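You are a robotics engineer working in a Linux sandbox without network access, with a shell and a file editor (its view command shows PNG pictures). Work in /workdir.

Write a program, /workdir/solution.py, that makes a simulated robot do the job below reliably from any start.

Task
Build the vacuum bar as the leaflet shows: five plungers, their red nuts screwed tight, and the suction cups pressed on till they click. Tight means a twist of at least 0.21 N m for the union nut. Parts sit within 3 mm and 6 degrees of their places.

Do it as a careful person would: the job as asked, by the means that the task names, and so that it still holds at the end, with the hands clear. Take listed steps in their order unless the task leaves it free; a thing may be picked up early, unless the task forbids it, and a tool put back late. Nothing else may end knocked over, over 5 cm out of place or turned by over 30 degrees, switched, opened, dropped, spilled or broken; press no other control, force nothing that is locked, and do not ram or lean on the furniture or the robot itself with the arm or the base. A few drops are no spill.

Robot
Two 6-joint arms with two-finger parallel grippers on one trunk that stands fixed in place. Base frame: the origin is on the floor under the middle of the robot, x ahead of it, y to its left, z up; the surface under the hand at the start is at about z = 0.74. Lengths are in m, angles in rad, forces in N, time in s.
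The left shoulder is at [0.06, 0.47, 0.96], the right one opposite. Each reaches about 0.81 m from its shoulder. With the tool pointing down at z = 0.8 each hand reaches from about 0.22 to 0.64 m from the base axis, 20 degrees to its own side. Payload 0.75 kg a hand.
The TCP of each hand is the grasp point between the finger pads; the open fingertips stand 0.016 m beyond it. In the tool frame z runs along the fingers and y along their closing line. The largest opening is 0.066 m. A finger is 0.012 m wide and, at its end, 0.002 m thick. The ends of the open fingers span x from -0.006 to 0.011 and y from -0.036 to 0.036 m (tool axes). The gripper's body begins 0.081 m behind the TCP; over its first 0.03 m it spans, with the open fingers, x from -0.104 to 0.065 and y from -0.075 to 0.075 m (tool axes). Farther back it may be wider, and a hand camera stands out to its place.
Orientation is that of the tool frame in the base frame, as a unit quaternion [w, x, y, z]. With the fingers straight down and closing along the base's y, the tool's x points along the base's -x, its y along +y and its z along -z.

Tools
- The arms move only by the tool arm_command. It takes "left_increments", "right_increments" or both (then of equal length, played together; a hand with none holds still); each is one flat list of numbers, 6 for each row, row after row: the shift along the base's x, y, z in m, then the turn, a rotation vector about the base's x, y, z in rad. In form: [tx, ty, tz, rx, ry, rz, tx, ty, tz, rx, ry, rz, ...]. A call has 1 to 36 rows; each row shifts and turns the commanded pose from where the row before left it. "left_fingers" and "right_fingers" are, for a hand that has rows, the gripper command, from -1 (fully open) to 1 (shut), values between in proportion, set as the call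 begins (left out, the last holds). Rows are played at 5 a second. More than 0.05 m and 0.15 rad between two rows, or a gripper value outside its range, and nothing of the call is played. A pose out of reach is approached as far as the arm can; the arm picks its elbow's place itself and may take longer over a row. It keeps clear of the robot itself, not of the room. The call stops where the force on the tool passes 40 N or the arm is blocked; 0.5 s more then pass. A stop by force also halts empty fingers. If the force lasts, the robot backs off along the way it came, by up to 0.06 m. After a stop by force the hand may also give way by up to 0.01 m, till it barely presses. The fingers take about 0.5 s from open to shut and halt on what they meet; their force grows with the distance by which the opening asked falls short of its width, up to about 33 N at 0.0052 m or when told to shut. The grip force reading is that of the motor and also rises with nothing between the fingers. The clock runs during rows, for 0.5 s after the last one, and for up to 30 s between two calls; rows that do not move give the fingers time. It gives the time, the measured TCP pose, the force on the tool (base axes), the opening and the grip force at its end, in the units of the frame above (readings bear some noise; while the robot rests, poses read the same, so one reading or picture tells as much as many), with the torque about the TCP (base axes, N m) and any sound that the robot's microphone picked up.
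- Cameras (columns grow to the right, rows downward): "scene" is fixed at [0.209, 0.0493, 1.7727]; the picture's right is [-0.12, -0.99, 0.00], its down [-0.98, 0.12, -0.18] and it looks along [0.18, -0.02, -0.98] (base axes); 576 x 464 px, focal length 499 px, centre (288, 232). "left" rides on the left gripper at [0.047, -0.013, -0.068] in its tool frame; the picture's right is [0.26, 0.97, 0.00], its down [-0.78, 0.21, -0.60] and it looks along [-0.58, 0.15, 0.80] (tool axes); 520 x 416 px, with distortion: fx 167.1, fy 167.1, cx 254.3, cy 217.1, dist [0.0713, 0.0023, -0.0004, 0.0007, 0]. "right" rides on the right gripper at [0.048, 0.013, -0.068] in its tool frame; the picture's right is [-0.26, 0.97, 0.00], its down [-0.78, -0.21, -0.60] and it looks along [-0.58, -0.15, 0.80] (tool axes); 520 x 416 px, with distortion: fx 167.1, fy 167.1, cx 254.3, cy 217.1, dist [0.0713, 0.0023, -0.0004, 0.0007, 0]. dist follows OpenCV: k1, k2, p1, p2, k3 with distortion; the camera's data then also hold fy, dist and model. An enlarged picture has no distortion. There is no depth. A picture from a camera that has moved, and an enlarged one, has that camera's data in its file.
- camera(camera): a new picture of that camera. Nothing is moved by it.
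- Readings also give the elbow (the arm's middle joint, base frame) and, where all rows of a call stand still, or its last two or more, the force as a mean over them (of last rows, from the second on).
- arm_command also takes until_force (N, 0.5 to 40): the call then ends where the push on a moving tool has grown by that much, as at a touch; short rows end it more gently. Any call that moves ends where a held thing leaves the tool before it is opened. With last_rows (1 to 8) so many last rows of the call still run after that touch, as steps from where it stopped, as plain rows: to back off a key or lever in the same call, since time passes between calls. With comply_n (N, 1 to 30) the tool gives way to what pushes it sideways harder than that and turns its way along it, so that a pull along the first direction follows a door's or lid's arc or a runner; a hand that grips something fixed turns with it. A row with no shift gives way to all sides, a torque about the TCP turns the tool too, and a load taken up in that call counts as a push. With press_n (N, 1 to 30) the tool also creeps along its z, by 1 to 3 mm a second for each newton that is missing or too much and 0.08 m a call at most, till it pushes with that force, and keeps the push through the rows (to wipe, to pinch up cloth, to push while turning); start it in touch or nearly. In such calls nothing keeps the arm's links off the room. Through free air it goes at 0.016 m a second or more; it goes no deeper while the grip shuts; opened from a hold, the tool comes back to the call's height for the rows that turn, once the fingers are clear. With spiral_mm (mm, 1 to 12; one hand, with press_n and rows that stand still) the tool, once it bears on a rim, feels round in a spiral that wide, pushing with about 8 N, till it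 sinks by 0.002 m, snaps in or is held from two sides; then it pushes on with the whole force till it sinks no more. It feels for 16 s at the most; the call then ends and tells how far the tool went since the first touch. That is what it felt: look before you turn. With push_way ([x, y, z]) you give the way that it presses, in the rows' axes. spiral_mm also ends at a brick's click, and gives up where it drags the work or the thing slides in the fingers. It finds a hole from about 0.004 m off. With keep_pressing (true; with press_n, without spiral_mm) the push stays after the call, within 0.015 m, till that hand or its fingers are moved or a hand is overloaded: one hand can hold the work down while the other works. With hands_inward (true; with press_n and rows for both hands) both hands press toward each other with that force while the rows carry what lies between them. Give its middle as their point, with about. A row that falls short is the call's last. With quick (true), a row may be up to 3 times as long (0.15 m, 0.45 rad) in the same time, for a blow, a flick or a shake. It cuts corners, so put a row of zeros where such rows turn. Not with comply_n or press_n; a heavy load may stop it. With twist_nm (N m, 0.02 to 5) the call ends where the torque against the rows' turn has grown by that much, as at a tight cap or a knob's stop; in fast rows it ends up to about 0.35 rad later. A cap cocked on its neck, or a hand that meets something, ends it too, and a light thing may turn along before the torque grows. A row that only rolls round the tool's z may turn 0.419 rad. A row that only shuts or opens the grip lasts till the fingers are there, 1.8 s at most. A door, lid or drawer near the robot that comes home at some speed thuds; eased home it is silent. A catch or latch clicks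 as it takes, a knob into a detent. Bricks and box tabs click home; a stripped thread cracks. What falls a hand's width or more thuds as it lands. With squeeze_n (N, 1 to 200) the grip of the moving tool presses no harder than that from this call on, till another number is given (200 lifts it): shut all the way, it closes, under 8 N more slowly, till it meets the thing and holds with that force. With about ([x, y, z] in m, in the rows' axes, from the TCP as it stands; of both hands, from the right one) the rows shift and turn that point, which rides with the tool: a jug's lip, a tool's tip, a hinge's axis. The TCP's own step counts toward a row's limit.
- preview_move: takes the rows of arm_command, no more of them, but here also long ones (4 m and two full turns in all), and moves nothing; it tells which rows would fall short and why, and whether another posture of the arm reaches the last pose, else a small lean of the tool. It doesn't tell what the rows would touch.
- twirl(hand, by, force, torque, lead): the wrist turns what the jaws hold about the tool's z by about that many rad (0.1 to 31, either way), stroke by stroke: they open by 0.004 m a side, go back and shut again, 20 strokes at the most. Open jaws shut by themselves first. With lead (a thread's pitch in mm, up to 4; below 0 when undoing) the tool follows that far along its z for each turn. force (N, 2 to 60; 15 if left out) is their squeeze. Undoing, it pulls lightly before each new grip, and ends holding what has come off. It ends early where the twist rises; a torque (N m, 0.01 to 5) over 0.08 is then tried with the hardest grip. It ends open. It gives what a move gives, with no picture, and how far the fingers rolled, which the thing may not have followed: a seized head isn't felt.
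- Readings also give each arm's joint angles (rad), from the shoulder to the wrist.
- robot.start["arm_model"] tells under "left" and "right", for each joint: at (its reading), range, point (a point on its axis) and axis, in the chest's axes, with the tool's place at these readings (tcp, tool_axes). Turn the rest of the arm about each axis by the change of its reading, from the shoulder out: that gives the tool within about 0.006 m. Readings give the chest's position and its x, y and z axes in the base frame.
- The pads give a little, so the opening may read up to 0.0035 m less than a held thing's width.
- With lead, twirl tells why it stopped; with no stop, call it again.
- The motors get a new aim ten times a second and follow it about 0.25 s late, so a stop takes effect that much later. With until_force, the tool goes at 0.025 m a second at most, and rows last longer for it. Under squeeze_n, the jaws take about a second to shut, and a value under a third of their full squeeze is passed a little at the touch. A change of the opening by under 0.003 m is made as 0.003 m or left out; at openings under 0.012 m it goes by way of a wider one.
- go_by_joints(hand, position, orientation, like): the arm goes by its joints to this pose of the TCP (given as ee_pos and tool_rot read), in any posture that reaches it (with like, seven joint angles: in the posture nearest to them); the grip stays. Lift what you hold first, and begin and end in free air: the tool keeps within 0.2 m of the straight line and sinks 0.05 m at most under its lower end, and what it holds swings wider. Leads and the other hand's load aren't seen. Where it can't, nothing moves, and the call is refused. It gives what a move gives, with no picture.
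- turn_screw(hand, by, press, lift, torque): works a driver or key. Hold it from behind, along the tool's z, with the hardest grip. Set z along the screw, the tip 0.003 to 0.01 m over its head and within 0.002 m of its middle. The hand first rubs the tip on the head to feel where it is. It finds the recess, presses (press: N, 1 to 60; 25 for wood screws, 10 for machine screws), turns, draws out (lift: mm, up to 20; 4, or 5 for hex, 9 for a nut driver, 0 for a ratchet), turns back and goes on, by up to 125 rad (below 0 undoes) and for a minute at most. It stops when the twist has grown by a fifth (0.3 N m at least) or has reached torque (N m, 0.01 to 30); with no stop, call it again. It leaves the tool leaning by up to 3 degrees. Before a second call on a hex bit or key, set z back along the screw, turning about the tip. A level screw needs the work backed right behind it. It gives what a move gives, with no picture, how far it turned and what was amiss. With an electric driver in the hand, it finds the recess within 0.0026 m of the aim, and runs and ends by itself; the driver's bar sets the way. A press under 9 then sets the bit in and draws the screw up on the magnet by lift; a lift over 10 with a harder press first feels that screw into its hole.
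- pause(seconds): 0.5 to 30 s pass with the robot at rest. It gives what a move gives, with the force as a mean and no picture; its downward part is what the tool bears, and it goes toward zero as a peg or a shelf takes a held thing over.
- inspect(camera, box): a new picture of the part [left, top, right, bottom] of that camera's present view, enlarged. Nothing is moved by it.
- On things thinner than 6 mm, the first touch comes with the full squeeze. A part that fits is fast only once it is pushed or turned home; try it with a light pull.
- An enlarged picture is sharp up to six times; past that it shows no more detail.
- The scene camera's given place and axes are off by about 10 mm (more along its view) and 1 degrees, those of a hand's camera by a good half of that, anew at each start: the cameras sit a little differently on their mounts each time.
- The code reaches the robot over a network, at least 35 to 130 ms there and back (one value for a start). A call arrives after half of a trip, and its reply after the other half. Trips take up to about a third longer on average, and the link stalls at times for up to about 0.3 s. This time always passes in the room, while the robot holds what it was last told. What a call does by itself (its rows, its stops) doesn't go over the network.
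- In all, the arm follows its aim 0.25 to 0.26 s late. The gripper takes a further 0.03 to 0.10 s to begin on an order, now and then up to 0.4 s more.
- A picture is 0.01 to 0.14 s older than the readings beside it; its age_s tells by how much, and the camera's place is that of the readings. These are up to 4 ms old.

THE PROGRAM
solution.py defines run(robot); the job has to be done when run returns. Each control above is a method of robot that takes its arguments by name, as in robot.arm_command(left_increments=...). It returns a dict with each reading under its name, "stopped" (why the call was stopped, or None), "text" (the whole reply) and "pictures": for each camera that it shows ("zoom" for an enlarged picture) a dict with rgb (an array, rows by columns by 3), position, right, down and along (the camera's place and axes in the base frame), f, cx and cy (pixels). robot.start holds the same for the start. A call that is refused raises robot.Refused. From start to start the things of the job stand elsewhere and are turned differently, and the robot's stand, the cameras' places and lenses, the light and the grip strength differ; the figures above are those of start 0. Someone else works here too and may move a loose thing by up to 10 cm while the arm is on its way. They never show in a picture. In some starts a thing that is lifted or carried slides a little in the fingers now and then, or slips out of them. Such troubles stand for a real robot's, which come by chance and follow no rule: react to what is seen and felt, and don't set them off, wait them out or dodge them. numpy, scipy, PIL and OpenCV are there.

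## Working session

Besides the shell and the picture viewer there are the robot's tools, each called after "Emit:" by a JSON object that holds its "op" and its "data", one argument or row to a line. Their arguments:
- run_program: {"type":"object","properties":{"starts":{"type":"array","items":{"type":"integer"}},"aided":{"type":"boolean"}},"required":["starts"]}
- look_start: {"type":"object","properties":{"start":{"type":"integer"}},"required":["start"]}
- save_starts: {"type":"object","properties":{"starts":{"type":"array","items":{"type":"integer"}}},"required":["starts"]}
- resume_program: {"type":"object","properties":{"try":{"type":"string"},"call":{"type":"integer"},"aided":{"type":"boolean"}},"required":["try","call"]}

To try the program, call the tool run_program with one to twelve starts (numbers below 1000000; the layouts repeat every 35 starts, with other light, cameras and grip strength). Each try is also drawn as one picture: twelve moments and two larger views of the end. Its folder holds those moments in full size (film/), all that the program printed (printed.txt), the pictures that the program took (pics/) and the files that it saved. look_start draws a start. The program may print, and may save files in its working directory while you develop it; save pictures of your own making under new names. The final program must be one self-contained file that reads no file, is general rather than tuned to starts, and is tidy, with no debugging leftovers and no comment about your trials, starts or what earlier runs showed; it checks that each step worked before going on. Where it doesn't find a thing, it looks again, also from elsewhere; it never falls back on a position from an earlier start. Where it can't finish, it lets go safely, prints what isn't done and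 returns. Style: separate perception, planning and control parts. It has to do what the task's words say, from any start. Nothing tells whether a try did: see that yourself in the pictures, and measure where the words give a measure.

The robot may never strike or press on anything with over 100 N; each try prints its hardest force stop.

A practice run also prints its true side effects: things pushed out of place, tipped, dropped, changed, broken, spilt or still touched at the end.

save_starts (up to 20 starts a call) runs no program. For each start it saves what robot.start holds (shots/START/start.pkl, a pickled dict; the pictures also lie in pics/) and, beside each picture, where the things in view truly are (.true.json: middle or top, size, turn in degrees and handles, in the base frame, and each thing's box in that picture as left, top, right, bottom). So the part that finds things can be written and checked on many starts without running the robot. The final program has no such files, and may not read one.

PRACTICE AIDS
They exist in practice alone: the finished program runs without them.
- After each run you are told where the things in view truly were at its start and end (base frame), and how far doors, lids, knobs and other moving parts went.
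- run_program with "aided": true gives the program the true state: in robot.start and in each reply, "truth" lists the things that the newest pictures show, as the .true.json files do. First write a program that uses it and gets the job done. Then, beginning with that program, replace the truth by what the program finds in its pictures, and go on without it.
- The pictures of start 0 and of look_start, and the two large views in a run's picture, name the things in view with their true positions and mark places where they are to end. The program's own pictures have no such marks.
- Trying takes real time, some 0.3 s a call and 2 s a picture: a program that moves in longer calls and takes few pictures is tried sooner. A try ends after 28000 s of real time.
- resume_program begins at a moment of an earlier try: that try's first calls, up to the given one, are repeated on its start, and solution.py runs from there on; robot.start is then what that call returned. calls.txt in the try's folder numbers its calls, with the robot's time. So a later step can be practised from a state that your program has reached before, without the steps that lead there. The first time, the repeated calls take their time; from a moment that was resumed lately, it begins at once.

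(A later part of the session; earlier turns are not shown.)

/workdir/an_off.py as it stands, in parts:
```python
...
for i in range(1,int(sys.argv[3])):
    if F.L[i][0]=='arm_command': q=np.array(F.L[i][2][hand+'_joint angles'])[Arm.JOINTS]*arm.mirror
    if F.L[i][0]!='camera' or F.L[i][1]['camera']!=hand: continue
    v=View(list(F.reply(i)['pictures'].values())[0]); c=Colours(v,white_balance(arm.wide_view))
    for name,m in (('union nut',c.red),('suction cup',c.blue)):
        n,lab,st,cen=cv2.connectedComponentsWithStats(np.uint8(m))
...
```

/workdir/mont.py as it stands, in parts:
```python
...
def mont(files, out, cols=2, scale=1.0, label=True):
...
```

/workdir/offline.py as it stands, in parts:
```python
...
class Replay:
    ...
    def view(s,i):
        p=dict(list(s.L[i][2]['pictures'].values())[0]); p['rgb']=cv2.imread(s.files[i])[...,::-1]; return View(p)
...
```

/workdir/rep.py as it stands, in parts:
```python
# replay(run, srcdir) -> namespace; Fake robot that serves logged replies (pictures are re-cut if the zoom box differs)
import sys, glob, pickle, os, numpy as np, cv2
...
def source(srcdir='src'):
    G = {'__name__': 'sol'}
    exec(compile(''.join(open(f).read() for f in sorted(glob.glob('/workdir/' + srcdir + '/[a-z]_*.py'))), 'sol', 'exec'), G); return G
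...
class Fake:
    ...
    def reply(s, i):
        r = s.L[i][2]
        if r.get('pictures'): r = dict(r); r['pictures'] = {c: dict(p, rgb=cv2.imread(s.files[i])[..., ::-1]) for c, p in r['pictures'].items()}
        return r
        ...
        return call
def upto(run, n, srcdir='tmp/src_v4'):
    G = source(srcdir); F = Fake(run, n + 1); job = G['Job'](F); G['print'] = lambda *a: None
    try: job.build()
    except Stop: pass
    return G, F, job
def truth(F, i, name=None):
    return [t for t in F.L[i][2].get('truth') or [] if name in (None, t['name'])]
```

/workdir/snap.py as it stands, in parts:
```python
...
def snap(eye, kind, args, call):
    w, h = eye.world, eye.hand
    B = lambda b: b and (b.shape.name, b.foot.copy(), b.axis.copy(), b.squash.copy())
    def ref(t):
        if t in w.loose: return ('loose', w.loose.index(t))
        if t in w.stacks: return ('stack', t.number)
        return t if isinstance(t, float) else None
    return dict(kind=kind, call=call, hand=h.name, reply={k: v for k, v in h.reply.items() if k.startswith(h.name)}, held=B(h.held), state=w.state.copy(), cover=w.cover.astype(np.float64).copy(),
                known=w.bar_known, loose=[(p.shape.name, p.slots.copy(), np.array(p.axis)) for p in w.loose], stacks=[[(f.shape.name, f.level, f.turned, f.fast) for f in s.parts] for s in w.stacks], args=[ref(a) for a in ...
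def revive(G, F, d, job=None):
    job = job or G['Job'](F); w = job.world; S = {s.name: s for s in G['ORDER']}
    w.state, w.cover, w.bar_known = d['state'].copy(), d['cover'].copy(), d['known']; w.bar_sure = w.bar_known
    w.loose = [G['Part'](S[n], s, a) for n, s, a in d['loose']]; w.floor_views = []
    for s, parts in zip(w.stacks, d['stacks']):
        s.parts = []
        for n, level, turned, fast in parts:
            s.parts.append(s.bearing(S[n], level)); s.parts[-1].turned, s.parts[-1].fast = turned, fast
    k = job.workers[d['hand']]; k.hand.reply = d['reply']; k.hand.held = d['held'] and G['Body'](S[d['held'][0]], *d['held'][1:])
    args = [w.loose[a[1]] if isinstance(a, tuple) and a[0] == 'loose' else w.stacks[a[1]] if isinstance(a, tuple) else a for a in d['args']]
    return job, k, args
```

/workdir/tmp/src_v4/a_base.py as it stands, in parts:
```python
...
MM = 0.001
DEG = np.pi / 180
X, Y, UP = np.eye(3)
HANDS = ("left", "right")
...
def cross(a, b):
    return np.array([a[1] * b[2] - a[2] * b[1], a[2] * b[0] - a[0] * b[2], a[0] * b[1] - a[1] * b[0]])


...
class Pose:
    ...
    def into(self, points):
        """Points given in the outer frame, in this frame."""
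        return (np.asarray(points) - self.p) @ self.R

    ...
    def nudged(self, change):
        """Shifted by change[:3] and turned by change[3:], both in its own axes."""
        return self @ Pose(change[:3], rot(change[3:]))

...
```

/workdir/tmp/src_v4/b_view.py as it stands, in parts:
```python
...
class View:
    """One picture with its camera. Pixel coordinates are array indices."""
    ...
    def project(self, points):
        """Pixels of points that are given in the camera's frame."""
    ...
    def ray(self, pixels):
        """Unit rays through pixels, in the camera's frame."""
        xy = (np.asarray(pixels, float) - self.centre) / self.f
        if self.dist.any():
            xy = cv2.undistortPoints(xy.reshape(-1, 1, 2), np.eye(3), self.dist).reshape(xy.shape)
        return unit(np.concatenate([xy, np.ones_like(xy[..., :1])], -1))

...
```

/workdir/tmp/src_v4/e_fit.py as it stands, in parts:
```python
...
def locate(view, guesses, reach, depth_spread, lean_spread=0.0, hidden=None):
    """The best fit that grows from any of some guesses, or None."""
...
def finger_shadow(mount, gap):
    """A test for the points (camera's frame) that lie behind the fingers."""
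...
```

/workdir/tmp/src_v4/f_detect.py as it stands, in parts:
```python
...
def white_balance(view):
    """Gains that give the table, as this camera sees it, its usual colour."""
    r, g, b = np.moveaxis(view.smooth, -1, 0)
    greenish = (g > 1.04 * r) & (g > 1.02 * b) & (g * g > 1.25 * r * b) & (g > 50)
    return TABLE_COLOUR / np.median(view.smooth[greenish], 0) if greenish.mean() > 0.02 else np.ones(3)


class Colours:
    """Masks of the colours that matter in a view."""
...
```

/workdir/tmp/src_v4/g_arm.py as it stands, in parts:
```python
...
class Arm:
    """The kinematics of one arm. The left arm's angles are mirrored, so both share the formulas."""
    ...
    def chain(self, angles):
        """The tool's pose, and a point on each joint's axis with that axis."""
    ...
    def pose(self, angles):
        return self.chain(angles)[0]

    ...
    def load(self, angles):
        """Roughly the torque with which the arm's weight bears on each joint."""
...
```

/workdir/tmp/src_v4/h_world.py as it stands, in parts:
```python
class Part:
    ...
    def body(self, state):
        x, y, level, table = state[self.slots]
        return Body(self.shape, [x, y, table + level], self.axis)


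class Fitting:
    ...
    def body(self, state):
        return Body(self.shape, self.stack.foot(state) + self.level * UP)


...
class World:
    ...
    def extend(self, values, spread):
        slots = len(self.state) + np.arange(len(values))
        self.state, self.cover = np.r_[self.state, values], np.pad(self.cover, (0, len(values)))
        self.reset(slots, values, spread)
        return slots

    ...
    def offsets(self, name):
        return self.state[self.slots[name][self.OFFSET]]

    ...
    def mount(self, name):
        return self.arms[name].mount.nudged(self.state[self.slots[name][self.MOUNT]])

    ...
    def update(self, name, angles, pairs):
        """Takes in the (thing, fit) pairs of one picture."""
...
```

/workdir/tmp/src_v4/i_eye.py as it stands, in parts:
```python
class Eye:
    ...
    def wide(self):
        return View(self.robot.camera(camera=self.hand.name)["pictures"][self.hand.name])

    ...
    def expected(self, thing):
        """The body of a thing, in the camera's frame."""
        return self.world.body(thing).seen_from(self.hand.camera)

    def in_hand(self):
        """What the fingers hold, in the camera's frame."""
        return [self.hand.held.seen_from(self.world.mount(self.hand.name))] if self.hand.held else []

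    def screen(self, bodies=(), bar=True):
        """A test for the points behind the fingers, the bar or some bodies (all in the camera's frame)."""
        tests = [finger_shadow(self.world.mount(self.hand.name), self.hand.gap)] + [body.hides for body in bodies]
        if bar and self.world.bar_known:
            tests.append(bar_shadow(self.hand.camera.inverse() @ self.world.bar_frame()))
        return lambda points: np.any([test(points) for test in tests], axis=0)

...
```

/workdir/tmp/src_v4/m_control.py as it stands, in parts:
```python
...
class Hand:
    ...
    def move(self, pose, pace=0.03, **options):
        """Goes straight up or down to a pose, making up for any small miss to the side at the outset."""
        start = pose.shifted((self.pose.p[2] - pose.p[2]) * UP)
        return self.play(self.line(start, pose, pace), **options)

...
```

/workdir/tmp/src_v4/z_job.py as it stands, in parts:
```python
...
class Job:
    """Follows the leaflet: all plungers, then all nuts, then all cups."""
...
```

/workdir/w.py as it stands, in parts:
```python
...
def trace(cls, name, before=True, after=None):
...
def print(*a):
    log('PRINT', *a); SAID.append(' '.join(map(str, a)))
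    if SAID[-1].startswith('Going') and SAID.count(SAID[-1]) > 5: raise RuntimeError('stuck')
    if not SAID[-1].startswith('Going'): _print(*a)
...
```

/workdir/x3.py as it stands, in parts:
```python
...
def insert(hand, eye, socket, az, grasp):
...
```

```bash
cd /workdir && cat > an_off3.py <<'EOF'
from rep import *
from scipy.optimize import least_squares
G=source('tmp/src_v4'); globals().update({k:v for k,v in G.items() if k[0]!='_' and k!='run'})
Q0=np.array([-.6,.2,1.5,0,1.2,0]); rng=np.random.default_rng(0)
for RUN in sys.argv[1:]:
  F=Fake(RUN)
  for hand in HANDS:
    arm=Arm(F.start,hand); D=[]; gains=white_balance(arm.wide_view); sh=finger_shadow(arm.mount,.066)
    for i in range(1,min(len(F.L),700)):
        if F.L[i][0]=='arm_command': q=np.array(F.L[i][2][hand+'_joint angles'])[Arm.JOINTS]*arm.mirror
        if F.L[i][0]!='camera' or F.L[i][1]['camera']!=hand: continue
        v=View(list(F.reply(i)['pictures'].values())[0]); c=Colours(v,gains); E=[]
        for name,m in (('union nut',c.red),('suction cup',c.blue)):
            n,lab,st,cen=cv2.connectedComponentsWithStats(np.uint8(m))
            T=np.array([t['centre'] for t in truth(F,i,name) if t['centre'][2]<.76])
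            px=[st[k,:2]+(st[k,2:4]-1)/2 for k in range(1,n) if st[k,4]>80 and st[k,0]>0 and st[k,1]>0 and st[k,0]+st[k,2]<519 and st[k,1]+st[k,3]<415 and not sh(v.ray(st[k,:2]+np.array([[-6,-6],[1,-6],[-6,1],[1,1]])+np.array([[0,0],[1,0],[0,1],[1,1]])*(st[k,2:4]+5))).any()]
            if px and len(T): E.append((np.array(px),T))
        if E: D.append((q,arm.load(q),E))
    v=arm.wide_view
    def mk(f,sd):
        def res(x):
            out=[]
            for q,ld,E in D:
                cam=arm.pose(q+x[:6]+(x[12:].reshape(-1,6)*f(q,ld)).sum(0))@arm.mount.nudged(x[6:12])
                for px,P in E:
                    e=v.project(cam.into(P))[None]-px[:,None]; out.append(np.clip(e[np.arange(len(px)),np.hypot(e[...,0],e[...,1]).argmin(1)],-60,60).ravel())
            return np.r_[np.concatenate(out),x[:6]/(5*DEG),x[6:9]/.007,x[9:12]/(.5*DEG),x[12:]/sd]
        return res
    res=mk(lambda q,l:0*q,1); best=None
    for t in range(4):
        x=np.r_[rng.normal(size=6)*np.array([1,.5,.5,3,2,3])*DEG*(t>0),np.zeros(12)]
        for s in (20,6,3): r=least_squares(res,x,loss='cauchy',f_scale=s,x_scale=.01,max_nfev=15); x=r.x
        if best is None or r.cost<best[0]: best=r.cost,x
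    print(RUN,hand,len(D))
    for name,f,sd,k in (('none',lambda q,l:0*q,1,1),('sag',lambda q,l:l,.02,1),('scale',lambda q,l:q-Q0,.03,1),('sincos',lambda q,l:np.array([np.sin(q-Q0),np.cos(q-Q0)-1]),.03,2),('sag+sc',lambda q,l:np.array([l*.66,q-Q0]),.03,2)):
        res=mk(f,sd); x=np.r_[best[1][:12],np.zeros(6*k)]
        for s in (4,1.2): R=least_squares(res,x,loss='cauchy',f_scale=s,x_scale=.01,max_nfev=15); x=R.x
        r=np.abs(res(x)[:-len(x)]); print('  %-7s %.0f'%(name,R.cost),x[:6]/DEG,np.round(x[12:]*1000).astype(int),np.percentile(r[r<20],[50,80,95]),flush=True)
EOF
sleep 100; cat tmp/rec_a.txt tmp/rec_b.txt; ps aux | grep rec2 | wc -l; timeout 450 ./py an_off3.py 017_start2 017_start0 017_start5 017_start1
```

```text
017_start5 1037 1038 478
017_start1 737 738 294
017_start7 422 423 154
017_start0 705 706 286
017_start6 983 984 384
017_start3 1101 1102 429
017_start9 1066 1067 376
1
017_start2 left 64
  none    475 [-2.   1.1 -0.7  5.7 -1.7 -0. ] [0 0 0 0 0 0] [0.9 2.3 4.2]
  sag     446 [-2.8  5.   3.7  6.1  0.3 -0.6] [  0  -6 -31  63  33   0] [0.7 1.4 3.1]
  scale   422 [-2.8  0.5 -1.   5.9 -0.9 -0.2] [-18  -4   1 -55 -19   2] [0.4 1.1 2.2]
  sincos  419 [-2.7  0.2 -0.2  5.8 -1.7 -0.2] [ -25    4   12  -48  -11    4   36   17   34 -101  -23  -12] [0.4 1.1 1.9]
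  sag+sc  419 [-2.6  3.3  1.2  5.8 -1.  -0. ] [  0 -12 -12  23 -44   0 -11 -11 -30 -23 -47   6] [0.5 1.1 2. ]
017_start2 right 53
  none    305 [-0.6 -1.3  2.1  1.8 -2.1  2.8] [0 0 0 0 0 0] [0.5 1.2 2.4]
  sag     297 [-0.6 -2.5  1.4  1.8 -1.7  2.8] [ 0  1  3 23 21  0] [0.4 1.1 2.1]
  scale   291 [-1.  -2.2  1.3  1.8 -0.5  2.7] [  5   3  -6 -20 -23  -1] [0.5 1.  1.5]
  sincos  283 [-1.1 -1.7  1.7  1.8 -1.3  2.9] [  9  -9 -15  -9 -24   4  -1  -1 -24  -2  63   8] [0.4 0.9 1.4]
  sag+sc  288 [-1.   1.8  1.1  1.8 -0.5  2.7] [  0 -16   0  12  27  -1   5  59  -6 -16 -16   0] [0.5 1.  1.5]
017_start0 left 12
  none    67 [-0.3  0.6  0.7  0.8 -2.8  1.6] [0 0 0 0 0 0] [0.4 0.9 2.8]
  sag     66 [-0.3  0.   0.6  0.8 -2.8  1.6] [ 0  1  2 15  4  0] [0.3 0.7 2.4]
  scale   65 [-0.3  0.2  1.4  0.7 -3.1  1.6] [ 3 -1 -5 -7 -6  6] [0.3 0.8 2.1]
  sincos  64 [-0.3  0.   1.6  0.7 -3.3  1.5] [  1   2  -8  -1 -10   8   7   5   2   2  11  -3] [0.3 0.7 2. ]
  sag+sc  65 [-0.3 -0.   1.3  0.7 -3.1  1.6] [ 0  1  1  2 -4  0  2 -3 -5 -5 -7  6] [0.4 0.7 2.1]
017_start0 right 16
  none    65 [-0.7  0.4  0.1  1.3 -0.4 -1.6] [0 0 0 0 0 0] [0.4 0.9 3. ]
  sag     63 [-0.7  1.  -0.2  1.3 -0.3 -1.6] [  0  -1   0  -4 -11   0] [0.4 0.9 3. ]
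  scale   63 [-0.7  0.8 -0.1  1.3 -0.4 -1.6] [0 0 3 1 8 0] [0.4 0.9 2.9]
  sincos  62 [-0.7  0.7 -0.2  1.3 -0.2 -1.5] [ -3  -4   0  -2   5  -3  -3  -9  -2   1 -10   6] [0.4 0.8 2.7]
  sag+sc  63 [-0.7  1.6 -0.4  1.3 -0.3 -1.6] [  0  -4   2   4 -10  -1   1  10   0   3   2  -1] [0.4 0.8 2.7]
017_start5 left 21
  none    151 [ 0.3 -0.2  0.2 -0.3  0.4  2.8] [0 0 0 0 0 0] [0.7 1.6 2.9]
  sag     141 [ 0.3  2.9 -2.  -0.2  1.1  2.7] [  0  -4   4 -19 -34  -1] [0.5 1.3 2.6]
  scale   140 [ 0.3  1.4 -1.1 -0.3  0.9  2.8] [ -2 -11   7   6  12  -2] [0.6 1.2 2.5]
  sincos  136 [ 0.3  1.5 -0.8 -0.3  0.5  2.7] [ -3  -5   7  22  14   3  -4  11   9  52   6 -10] [0.6 1.1 2.2]
  sag+sc  139 [ 0.3  0.9 -0.9 -0.3  0.9  2.7] [  0   3  -1   8 -36  -1  -2 -22   2  18   3   0] [0.6 1.2 2.3]
017_start5 right 20
  none    149 [-0.1  0.2  0.5  1.2 -0.4 -2.9] [0 0 0 0 0 0] [0.6 1.4 2.6]
  sag     145 [-0.4 -0.2 -1.8  1.2 -0.4 -3.1] [ 0 -1 12 10 10  0] [0.6 1.3 2.2]
  scale   145 [-0.5 -0.2  0.1  1.1  0.4 -2.9] [  4  -5  -7 -18 -18  -1] [0.5 1.3 2.2]
  sincos  139 [-0.8 -0.3  0.5  1.3 -0.  -2.8] [ 10 -16 -12 -13 -20   1   0 -25   9  66  16   5] [0.5 1.1 1.9]
  sag+sc  144 [-0.5 -0.6 -1.5  1.2 -0.5 -3. ] [  0   0  17   4   6   0   2 -12  -6  -6  -4  -1] [0.6 1.3 1.9]
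017_start1 left 10
  none    47 [-0.9  1.2 -1.4  2.   0.9  0.1] [0 0 0 0 0 0] [0.6 1.  2.2]
  sag     47 [-1.   1.9 -1.8  2.   1.1  0.1] [ 0 -1  0  0  5  0] [0.6 0.9 2.1]
  scale   46 [-1.2  1.8 -3.2  2.   2.3  0. ] [-3  4 10 -5 -7 -7] [0.5 0.9 2. ]
  sincos  46 [-1.1  1.6 -2.9  2.   2.1 -0.1] [-3  1  7 -1 -9 -8 10 -4  1 -1 -2 -4] [0.6 1.  1.5]
  sag+sc  46 [-1.2  1.2 -3.4  2.   2.3 -0. ] [ 0  2  2  5 -1  0 -3  0 11 -3 -6 -8] [0.5 0.9 2. ]
017_start1 right 22
  none    150 [-0.2  0.1  0.4  1.5 -1.2 -3.2] [0 0 0 0 0 0] [0.8 1.8 4.2]
  sag     145 [-0.3 -0.1  1.5  1.3 -0.8 -3.4] [ 0  0 -6 29 16  0] [0.7 1.5 3.5]
  scale   138 [-1.   0.2 -0.9  1.3  0.2 -3.4] [  7  11   9 -20  -3  -2] [0.5 1.5 3.6]
  sincos  135 [-1.7 -0.4 -0.2  1.4 -0.2 -3.6] [ 21   1   0 -17 -18   8  -3 -14 -13   4  21  10] [0.6 1.3 3.8]
  sag+sc  136 [-0.9  2.3 -1.4  1.3 -0.2 -3.5] [  0 -12   9  20  23   0   7  50   6 -17  -3  -1] [0.6 1.3 3.1]
```

```bash
cd /workdir
python3 - <<'EOF'
import re
def sub(f, a, b, n=1):
    s=open(f).read(); assert s.count(a)>=1, (f,a); assert n==0 or s.count(a)==n, (f,a,s.count(a)); open(f,'w').write(s.replace(a,b))
open('/workdir/ed.py','w').write('''def sub(f, a, b, n=1):
    import glob
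    f=glob.glob('/workdir/src/'+f+'_*.py')[0] if len(f)==1 else f
    s=open(f).read(); assert s.count(a)==n, (f,a,s.count(a)); open(f,'w').write(s.replace(a,b))
''')
EOF
cat > tmp/e1.py <<'EOF'
from ed import sub
sub('g','''    STIFFNESS = np.array([60, 300, 230, 105, 40, 10])  # N m / rad
''','''    STIFFNESS = np.array([60, 300, 230, 105, 40, 10])  # N m / rad
    USUAL = np.array([-0.6, 0.2, 1.5, 0, 1.2, 0])  # the middle of the postures that it works in
''')
sub('g','''        return np.einsum("jm,jmk,jk->j", weights, np.cross(UP, centres - points[:, None]), axes)
''','''        return np.einsum("jm,jmk,jk->j", weights, np.cross(UP, centres - points[:, None]), axes)

    def influences(self, angles):
        """What the error of each joint's reading grows with: a constant, the load and the angle."""
        return np.array([np.ones(6), self.load(angles), angles - self.USUAL])
''')
sub('h','''    Each arm has joint offsets, sag under its own weight, a camera that sits a little
    off its mount, and the rounding of its readings, which is drawn anew with each move.
    """
    OFFSET, SAG, MOUNT, ROUNDING = (np.arange(6) + 6 * k for k in range(4))
''','''    Each arm has a bias in its joints (offset, sag under load and scale), a camera that sits a
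    little off its mount, and the rounding of its readings, which is drawn anew with each move.
    """
    OFFSET, BIAS, MOUNT, ROUNDING = slice(0, 6), slice(0, 18), slice(18, 24), slice(24, 30)
''')
sub('h','''        spread = np.r_[np.array([1.3, 0.9, 0.9, 2.5, 2.2, 3.5]) * DEG, np.array([0, 1, 2, 8, 8, 0.1]) * 1e-3,
                       [7 * MM] * 3, [0.5 * DEG] * 3, [0.6e-3] * 6]
        self.slots = {name: self.extend(np.zeros(24), spread) for name in arms}
''','''        spread = np.r_[np.array([1.5, 1, 1.2, 3.2, 2.5, 3.5]) * DEG, np.array([0, 1, 3, 15, 15, 0]) * 1e-3,
                       np.array([10, 8, 8, 25, 18, 5]) * 1e-3, [7 * MM] * 3, [0.5 * DEG] * 3, [0.6e-3] * 6]
        self.slots = {name: self.extend(np.zeros(30), spread) for name in arms}
''')
sub('h','''0.4e-3 * np.sqrt(np.abs(travel)))''','''np.array([5, 5, 5, 12, 10, 6]) * 1e-4 * np.sqrt(np.abs(travel)))''')
sub('h','''        return self.offsets(name) + self.state[self.slots[name][self.SAG]] * self.arms[name].load(angles)
''','''        return np.sum(self.state[self.slots[name][self.BIAS]].reshape(3, 6) * self.arms[name].influences(angles), 0)

    def tilt_spread(self, name, angles):
        """By how much a hand may lean otherwise than it is thought to."""
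        arm, own = self.arms[name], self.slots[name][self.BIAS]
        slopes = np.vstack(arm.influences(angles)[..., None] * arm.chain(angles)[2][:, :2])
        return float(np.sqrt(np.trace(slopes.T @ self.cover[np.ix_(own, own)] @ slopes)))
''')
sub('h','''        camera, load = tool @ self.mount(name), arm.load(angles)
''','''        camera, influences = tool @ self.mount(name), arm.influences(angles)
''')
sub('h','''            moves[own] = np.r_[by_joint, by_joint * load[:, None], -np.eye(3), np.cross(seen, np.eye(3)), by_joint]
''','''            by_bias = np.vstack(influences[..., None] * by_joint)
            moves[own] = np.r_[by_bias, -np.eye(3), np.cross(seen, np.eye(3)), by_joint]
''')
sub('k','''readings = angles - self.world.offsets(name)''','''readings = angles - self.world.offsets(name)''')
EOF
./py tmp/e1.py; grep -n "bar isn't\|scan()" runs/017_start5/out.txt | cut -c1-170 | sed -n 12,60p
```

```text
82:[69]  l.scan() -> None nnnnccccppcppn bar [499.0 86.3 89.7] True off [0.7 -0.2 0.2 -0.6 0.6 2.9] tz 739.9
114:[90]  l.scan() -> None nnnnccccppcpn bar [499.0 87.0 89.7] True off [0.7 -0.3 0.5 -0.6 0.6 2.9] tz 739.7
146:[113]  l.scan() -> None nnnnccccppcn bar [499.1 86.6 89.7] True off [0.7 -0.4 0.5 -0.6 0.6 2.9] tz 739.8
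179:[136]  r.scan() -> None nnnnccccpcn bar [498.1 86.3 89.6] True off [-0.0 0.2 -0.3 1.0 0.3 -3.0] tz 739.6
211:[157]  r.scan() -> None nnnncccccn bar [492.1 67.0 87.5] True off [-0.0 0.2 -0.0 1.1 0.3 -3.1] tz 739.7
223:[167]  r.scan() -> None nnnnccccc bar [492.1 66.7 87.4] True off [-0.1 0.2 -0.1 1.0 0.3 -3.0] tz 739.6
227:[170]  r.scan() -> None nnnnccccc bar [492.1 66.7 87.4] True off [-0.1 0.2 -0.1 1.1 0.3 -3.0] tz 739.6
228:[170] PRINT Going on after: the bar isn't where it was
242:[179] r.scan() -> None nnnncccccn bar [491.5 64.7 87.9] True off [-0.1 -0.0 0.0 1.1 0.3 -3.1] tz 739.5
246:[181]  r.scan() -> None nnnncccccn bar [484.8 45.9 88.4] True off [-0.1 -0.1 0.0 1.2 0.3 -3.2] tz 739.5
258:[191]  r.scan() -> None nnnnccccc bar [484.7 45.7 88.4] True off [-0.1 -0.1 -0.1 1.1 0.2 -3.2] tz 739.5
262:[194]  r.scan() -> None nnnnccccc bar [484.6 45.6 88.4] True off [-0.1 -0.1 -0.1 1.1 0.2 -3.2] tz 739.5
263:[194] PRINT Going on after: the bar isn't where it was
277:[203] r.scan() -> None nnnncccccn bar [483.9 46.6 88.9] True off [-0.1 -0.1 -0.1 1.1 0.2 -3.2] tz 739.5
282:[208]  l.scan() -> None nnnncccccn bar [483.9 46.6 89.0] True off [0.6 -0.2 0.4 -0.6 0.6 2.9] tz 739.5
294:[221]  l.scan() -> None nnncccccn bar [483.8 46.5 89.0] True off [0.6 -0.2 0.4 -0.6 0.6 2.9] tz 739.5
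298:[224]  l.scan() -> None nnncccccn bar [483.8 46.5 89.0] True off [0.6 -0.2 0.4 -0.6 0.6 2.9] tz 739.6
299:[224] PRINT Going on after: the bar isn't where it was
313:[233] l.scan() -> None nnncccccnn bar [483.7 46.5 89.0] False off [0.6 -0.3 0.4 -0.5 0.6 2.9] tz 739.6
315:[235] l.scan() -> None nnncccccnn bar [483.6 46.5 89.0] False off [0.6 -0.3 0.4 -0.5 0.6 2.9] tz 739.6
317:[237] l.scan() -> None nnncccccnn bar [483.6 46.5 89.0] False off [0.6 -0.3 0.4 -0.5 0.6 2.9] tz 739.6
319:[239] l.scan() -> None nnncccccnn bar [496.1 86.1 90.4] True off [0.6 -0.2 0.4 -0.5 0.5 2.9] tz 739.3
323:[241]  l.scan() -> None nnncccccnn bar [496.1 86.1 90.4] True off [0.6 -0.3 0.5 -0.5 0.4 2.9] tz 739.3
412:[307]  r.scan() -> None nnncccccn bar [484.7 94.6 89.7] True off [-0.1 0.0 -0.2 1.1 0.2 -3.2] tz 739.3
424:[317]  r.scan() -> None nnnccccc bar [477.6 95.8 88.3] True off [-0.1 0.1 -0.3 1.1 0.2 -3.2] tz 739.4
544:[407]  l.scan() -> None nnnccccc bar [476.2 90.0 87.7] True off [0.6 -0.2 0.5 -0.5 0.5 3.0] tz 739.3
556:[417]  l.scan() -> None nnccccc bar [483.3 94.7 84.7] True off [0.6 -0.1 0.4 -0.5 0.5 2.9] tz 739.3
633:[472]  l.scan() -> None nnccccc bar [479.9 96.3 86.0] True off [0.6 -0.1 0.5 -0.5 0.5 2.9] tz 739.4
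721:[538]  r.scan() -> None nccccc bar [477.0 97.5 86.3] True off [-0.1 0.1 -0.3 1.0 0.3 -3.1] tz 739.4
867:[652]  r.scan() -> None ccccc bar [472.9 97.5 86.3] True off [-0.0 0.1 -0.3 0.9 0.3 -3.1] tz 739.4
958:[700] r.scan() -> None ccccc bar [474.4 98.5 85.9] True off [-0.0 0.1 -0.3 0.9 0.3 -3.1] tz 739.4
962:[702]  r.scan() -> None ccccc bar [474.3 98.4 85.9] True off [-0.0 0.1 -0.3 0.9 0.3 -3.1] tz 739.4
999:[729]  r.scan() -> None cccc bar [473.4 98.2 85.7] True off [-0.0 0.0 -0.3 0.9 0.4 -3.1] tz 739.5
1091:[777] r.scan() -> None cccc bar [473.2 98.7 85.6] True off [0.0 0.0 -0.3 0.9 0.3 -3.0] tz 739.4
1095:[779]  r.scan() -> None cccc bar [473.4 98.8 85.6] True off [0.0 0.0 -0.3 0.9 0.3 -3.0] tz 739.4
1186:[826] r.scan() -> None cccc bar [473.5 97.5 85.6] True off [0.0 0.0 -0.2 0.9 0.3 -3.0] tz 739.5
1190:[828]  r.scan() -> None cccc bar [473.6 97.8 85.7] True off [0.0 0.0 -0.2 0.9 0.3 -3.0] tz 739.5
1284:[878] r.scan() -> None cccc bar [473.6 98.5 85.8] True off [0.0 0.0 -0.3 0.9 0.2 -3.0] tz 739.6
1288:[880]  r.scan() -> None cccc bar [473.6 98.6 85.8] True off [0.0 0.0 -0.2 0.9 0.2 -2.9] tz 739.6
1374:[926] r.scan() -> None cccc bar [474.0 98.2 85.8] False off [0.0 0.0 -0.3 0.9 0.2 -3.0] tz 739.6
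1376:[928] r.scan() -> None cccc bar [473.9 98.1 85.8] False off [0.0 0.1 -0.3 1.0 0.3 -3.0] tz 739.6
1378:[930] r.scan() -> None cccc bar [474.0 98.5 85.8] True off [0.0 0.0 -0.3 1.0 0.2 -3.0] tz 739.6
1382:[932]  r.scan() -> None cccc bar [474.0 98.5 85.8] True off [0.0 0.0 -0.3 1.0 0.3 -3.0] tz 739.6
1428:[962]  r.scan() -> None ccc bar [473.6 98.1 85.6] True off [-0.0 0.0 -0.3 1.0 0.2 -3.0] tz 739.7
1436:[967]  l.scan() -> None ccc bar [474.1 97.9 85.5] True off [0.6 -0.2 0.5 -0.5 0.5 2.8] tz 739.8
1493:[999]  l.scan() -> None cc bar [474.5 97.4 85.4] True off [0.6 -0.2 0.5 -0.5 0.5 2.9] tz 739.7
```

```bash
cd /workdir && python3 - <<'EOF'
s=open('snap.py').read()
s=s.replace("""    w.loose = [G['Part'](S[n], s, a) for n, s, a in d['loose']]; w.floor_views = []
""","""    w.loose = [G['Part'](S[n], s, a) for n, s, a in d['loose']]; w.floor_views = []
    if d.get('version', 4) == 4 and hasattr(G['World'], 'BIAS'):
        at = [12] * 6 + [36] * 6
        w.state = np.insert(w.state, at, 0); w.cover = np.insert(np.insert(w.cover, at, 0, 0), at, 0, 1)
        for p in w.loose: p.slots = p.slots + 12
""")
s=s.replace("return dict(kind=kind,","return dict(version=5 if hasattr(w, 'BIAS') else 4, kind=kind,")
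s+='''
class Serve:
    """A robot that serves one logged picture for any request."""
    def __init__(s, F): s.F = F; s.start = F.start; s.i = 0
    def camera(s, **k): return s.F.reply(s.i)
    def inspect(s, **k):
        r = s.F.reply(s.i)
        if 'zoom' not in r['pictures']: raise StopIteration
        return r
def draw(G, view, bodies, hidden=None, size=400, text='', box=None, colours=((255,0,255),(0,255,255),(255,255,0))):
    import cv2
    px = [G['Outline'](view, b, hidden).pixels for b in bodies]; A = np.vstack(px)
    if not len(A): return np.zeros((size, size, 3), np.uint8)
    c = (A.min(0) + A.max(0)) / 2; r = (A.max(0) - A.min(0)).max() * 0.65 + 8
    s = size / 2 / r; M = np.array([[-s, 0, size / 2 + s * c[0]], [0, -s, size / 2 + s * c[1]]])
    im = cv2.warpAffine((255 * (view.rgb[..., ::-1] / 255.) ** 0.75).astype(np.uint8), M, (size, size), flags=cv2.INTER_CUBIC)
    for k, P in enumerate(px):
        for p in -P * s + M[:, 2]: cv2.circle(im, tuple(np.round(p * 16).astype(int)), 10, colours[k % len(colours)], -1, cv2.LINE_AA, 4)
    cv2.putText(im, text, (2, 12), 0, 0.42, (0, 255, 255), 1, cv2.LINE_AA)
    return im
'''
open('snap.py','w').write(s)
EOF
cat mont.py; cat > tmp/t1.py <<'EOF'
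from rep import *
from snap import *
import mont
G=source(); globals().update({k:v for k,v in G.items() if k[0]!='_' and k!='run'})
run='017_start5'; F=Fake(run); S=Serve(F); job=Job(S); ims=[]
for d in pickle.load(open(f'tmp/snap_{run}.pkl','rb')):
    if d['kind']=='scan' and d['pic'] in (156,157,181,307):
        job,k,a=revive(G,S,d,job); S.i=d['pic']; e=k.eye; w=job.world; v=e.wide(); cam=k.hand.camera
        hid=e.screen(e.in_hand(),bar=False)
        fits=[locate(v,[e.expected(s)],14*MM,3*MM,hidden=hid) for s in w.stacks]
        print(d['pic'],[('%.2f'%f.score,(f.body.mark-e.expected(s).mark)*1000) for f,s in zip(fits,w.stacks) if f], [t['centre'] for t in truth(F,d['pic']) if 'bar' in t['name']])
        ims.append(draw(G,v,[f.body for f in fits if f],hid,700,str(d['pic'])))
mont.mont(ims,'tmp/m.png',2,1)
EOF
./py tmp/t1.py
```

```text
import sys, cv2, numpy as np
def mont(files, out, cols=2, scale=1.0, label=True):
    ims=[cv2.imread(f) if isinstance(f,str) else f for f in files]
    ims=[cv2.resize(i,None,fx=scale,fy=scale,interpolation=cv2.INTER_CUBIC if scale>1 else cv2.INTER_AREA) for i in ims]
    h=max(i.shape[0] for i in ims); w=max(i.shape[1] for i in ims)
    rows=(len(ims)+cols-1)//cols
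    M=np.zeros((rows*h,cols*w,3),np.uint8)
    for k,i in enumerate(ims):
        r,c=divmod(k,cols); M[r*h:r*h+i.shape[0],c*w:c*w+i.shape[1]]=i
        if label and isinstance(files[k],str):
            cv2.putText(M,'/'.join(files[k].split('/')[-3:]).replace('pics/',''),(c*w+3,r*h+12),cv2.FONT_HERSHEY_SIMPLEX,0.4,(0,255,255),1)
    cv2.imwrite(out,M)
if __name__=='__main__':
    mont(sys.argv[4:],sys.argv[1],int(sys.argv[2]),float(sys.argv[3]))
157 [('0.46', array([ -3. , -12.7,   0.2])), ('0.47', array([ -4.7, -12.9,  -0.9])), ('0.37', array([ 1.2,  4.4, -0.3])), ('0.39', array([ 0.6,  4.5, -0.3]))] [[0.499, 0.082, 0.773]]
181 [('0.52', array([ 0.2, -1.3,  0.6])), ('0.52', array([-0.6, -4.7, -0.3])), ('0.50', array([-0.8, -7.7,  0.2])), ('0.55', array([-1.2, -9.9, -0.5])), ('0.54', array([  0.9, -11.6,   0. ]))] [[0.499, 0.082, 0.773]]
307 [('0.49', array([0.6, 5.4, 0.2])), ('0.40', array([ -1.1, -10. ,   0.1])), ('0.36', array([-4.3,  6.3, -0.6])), ('0.31', array([ 1. ,  4.8, -0.3]))] [[0.486, 0.092, 0.773]]
```

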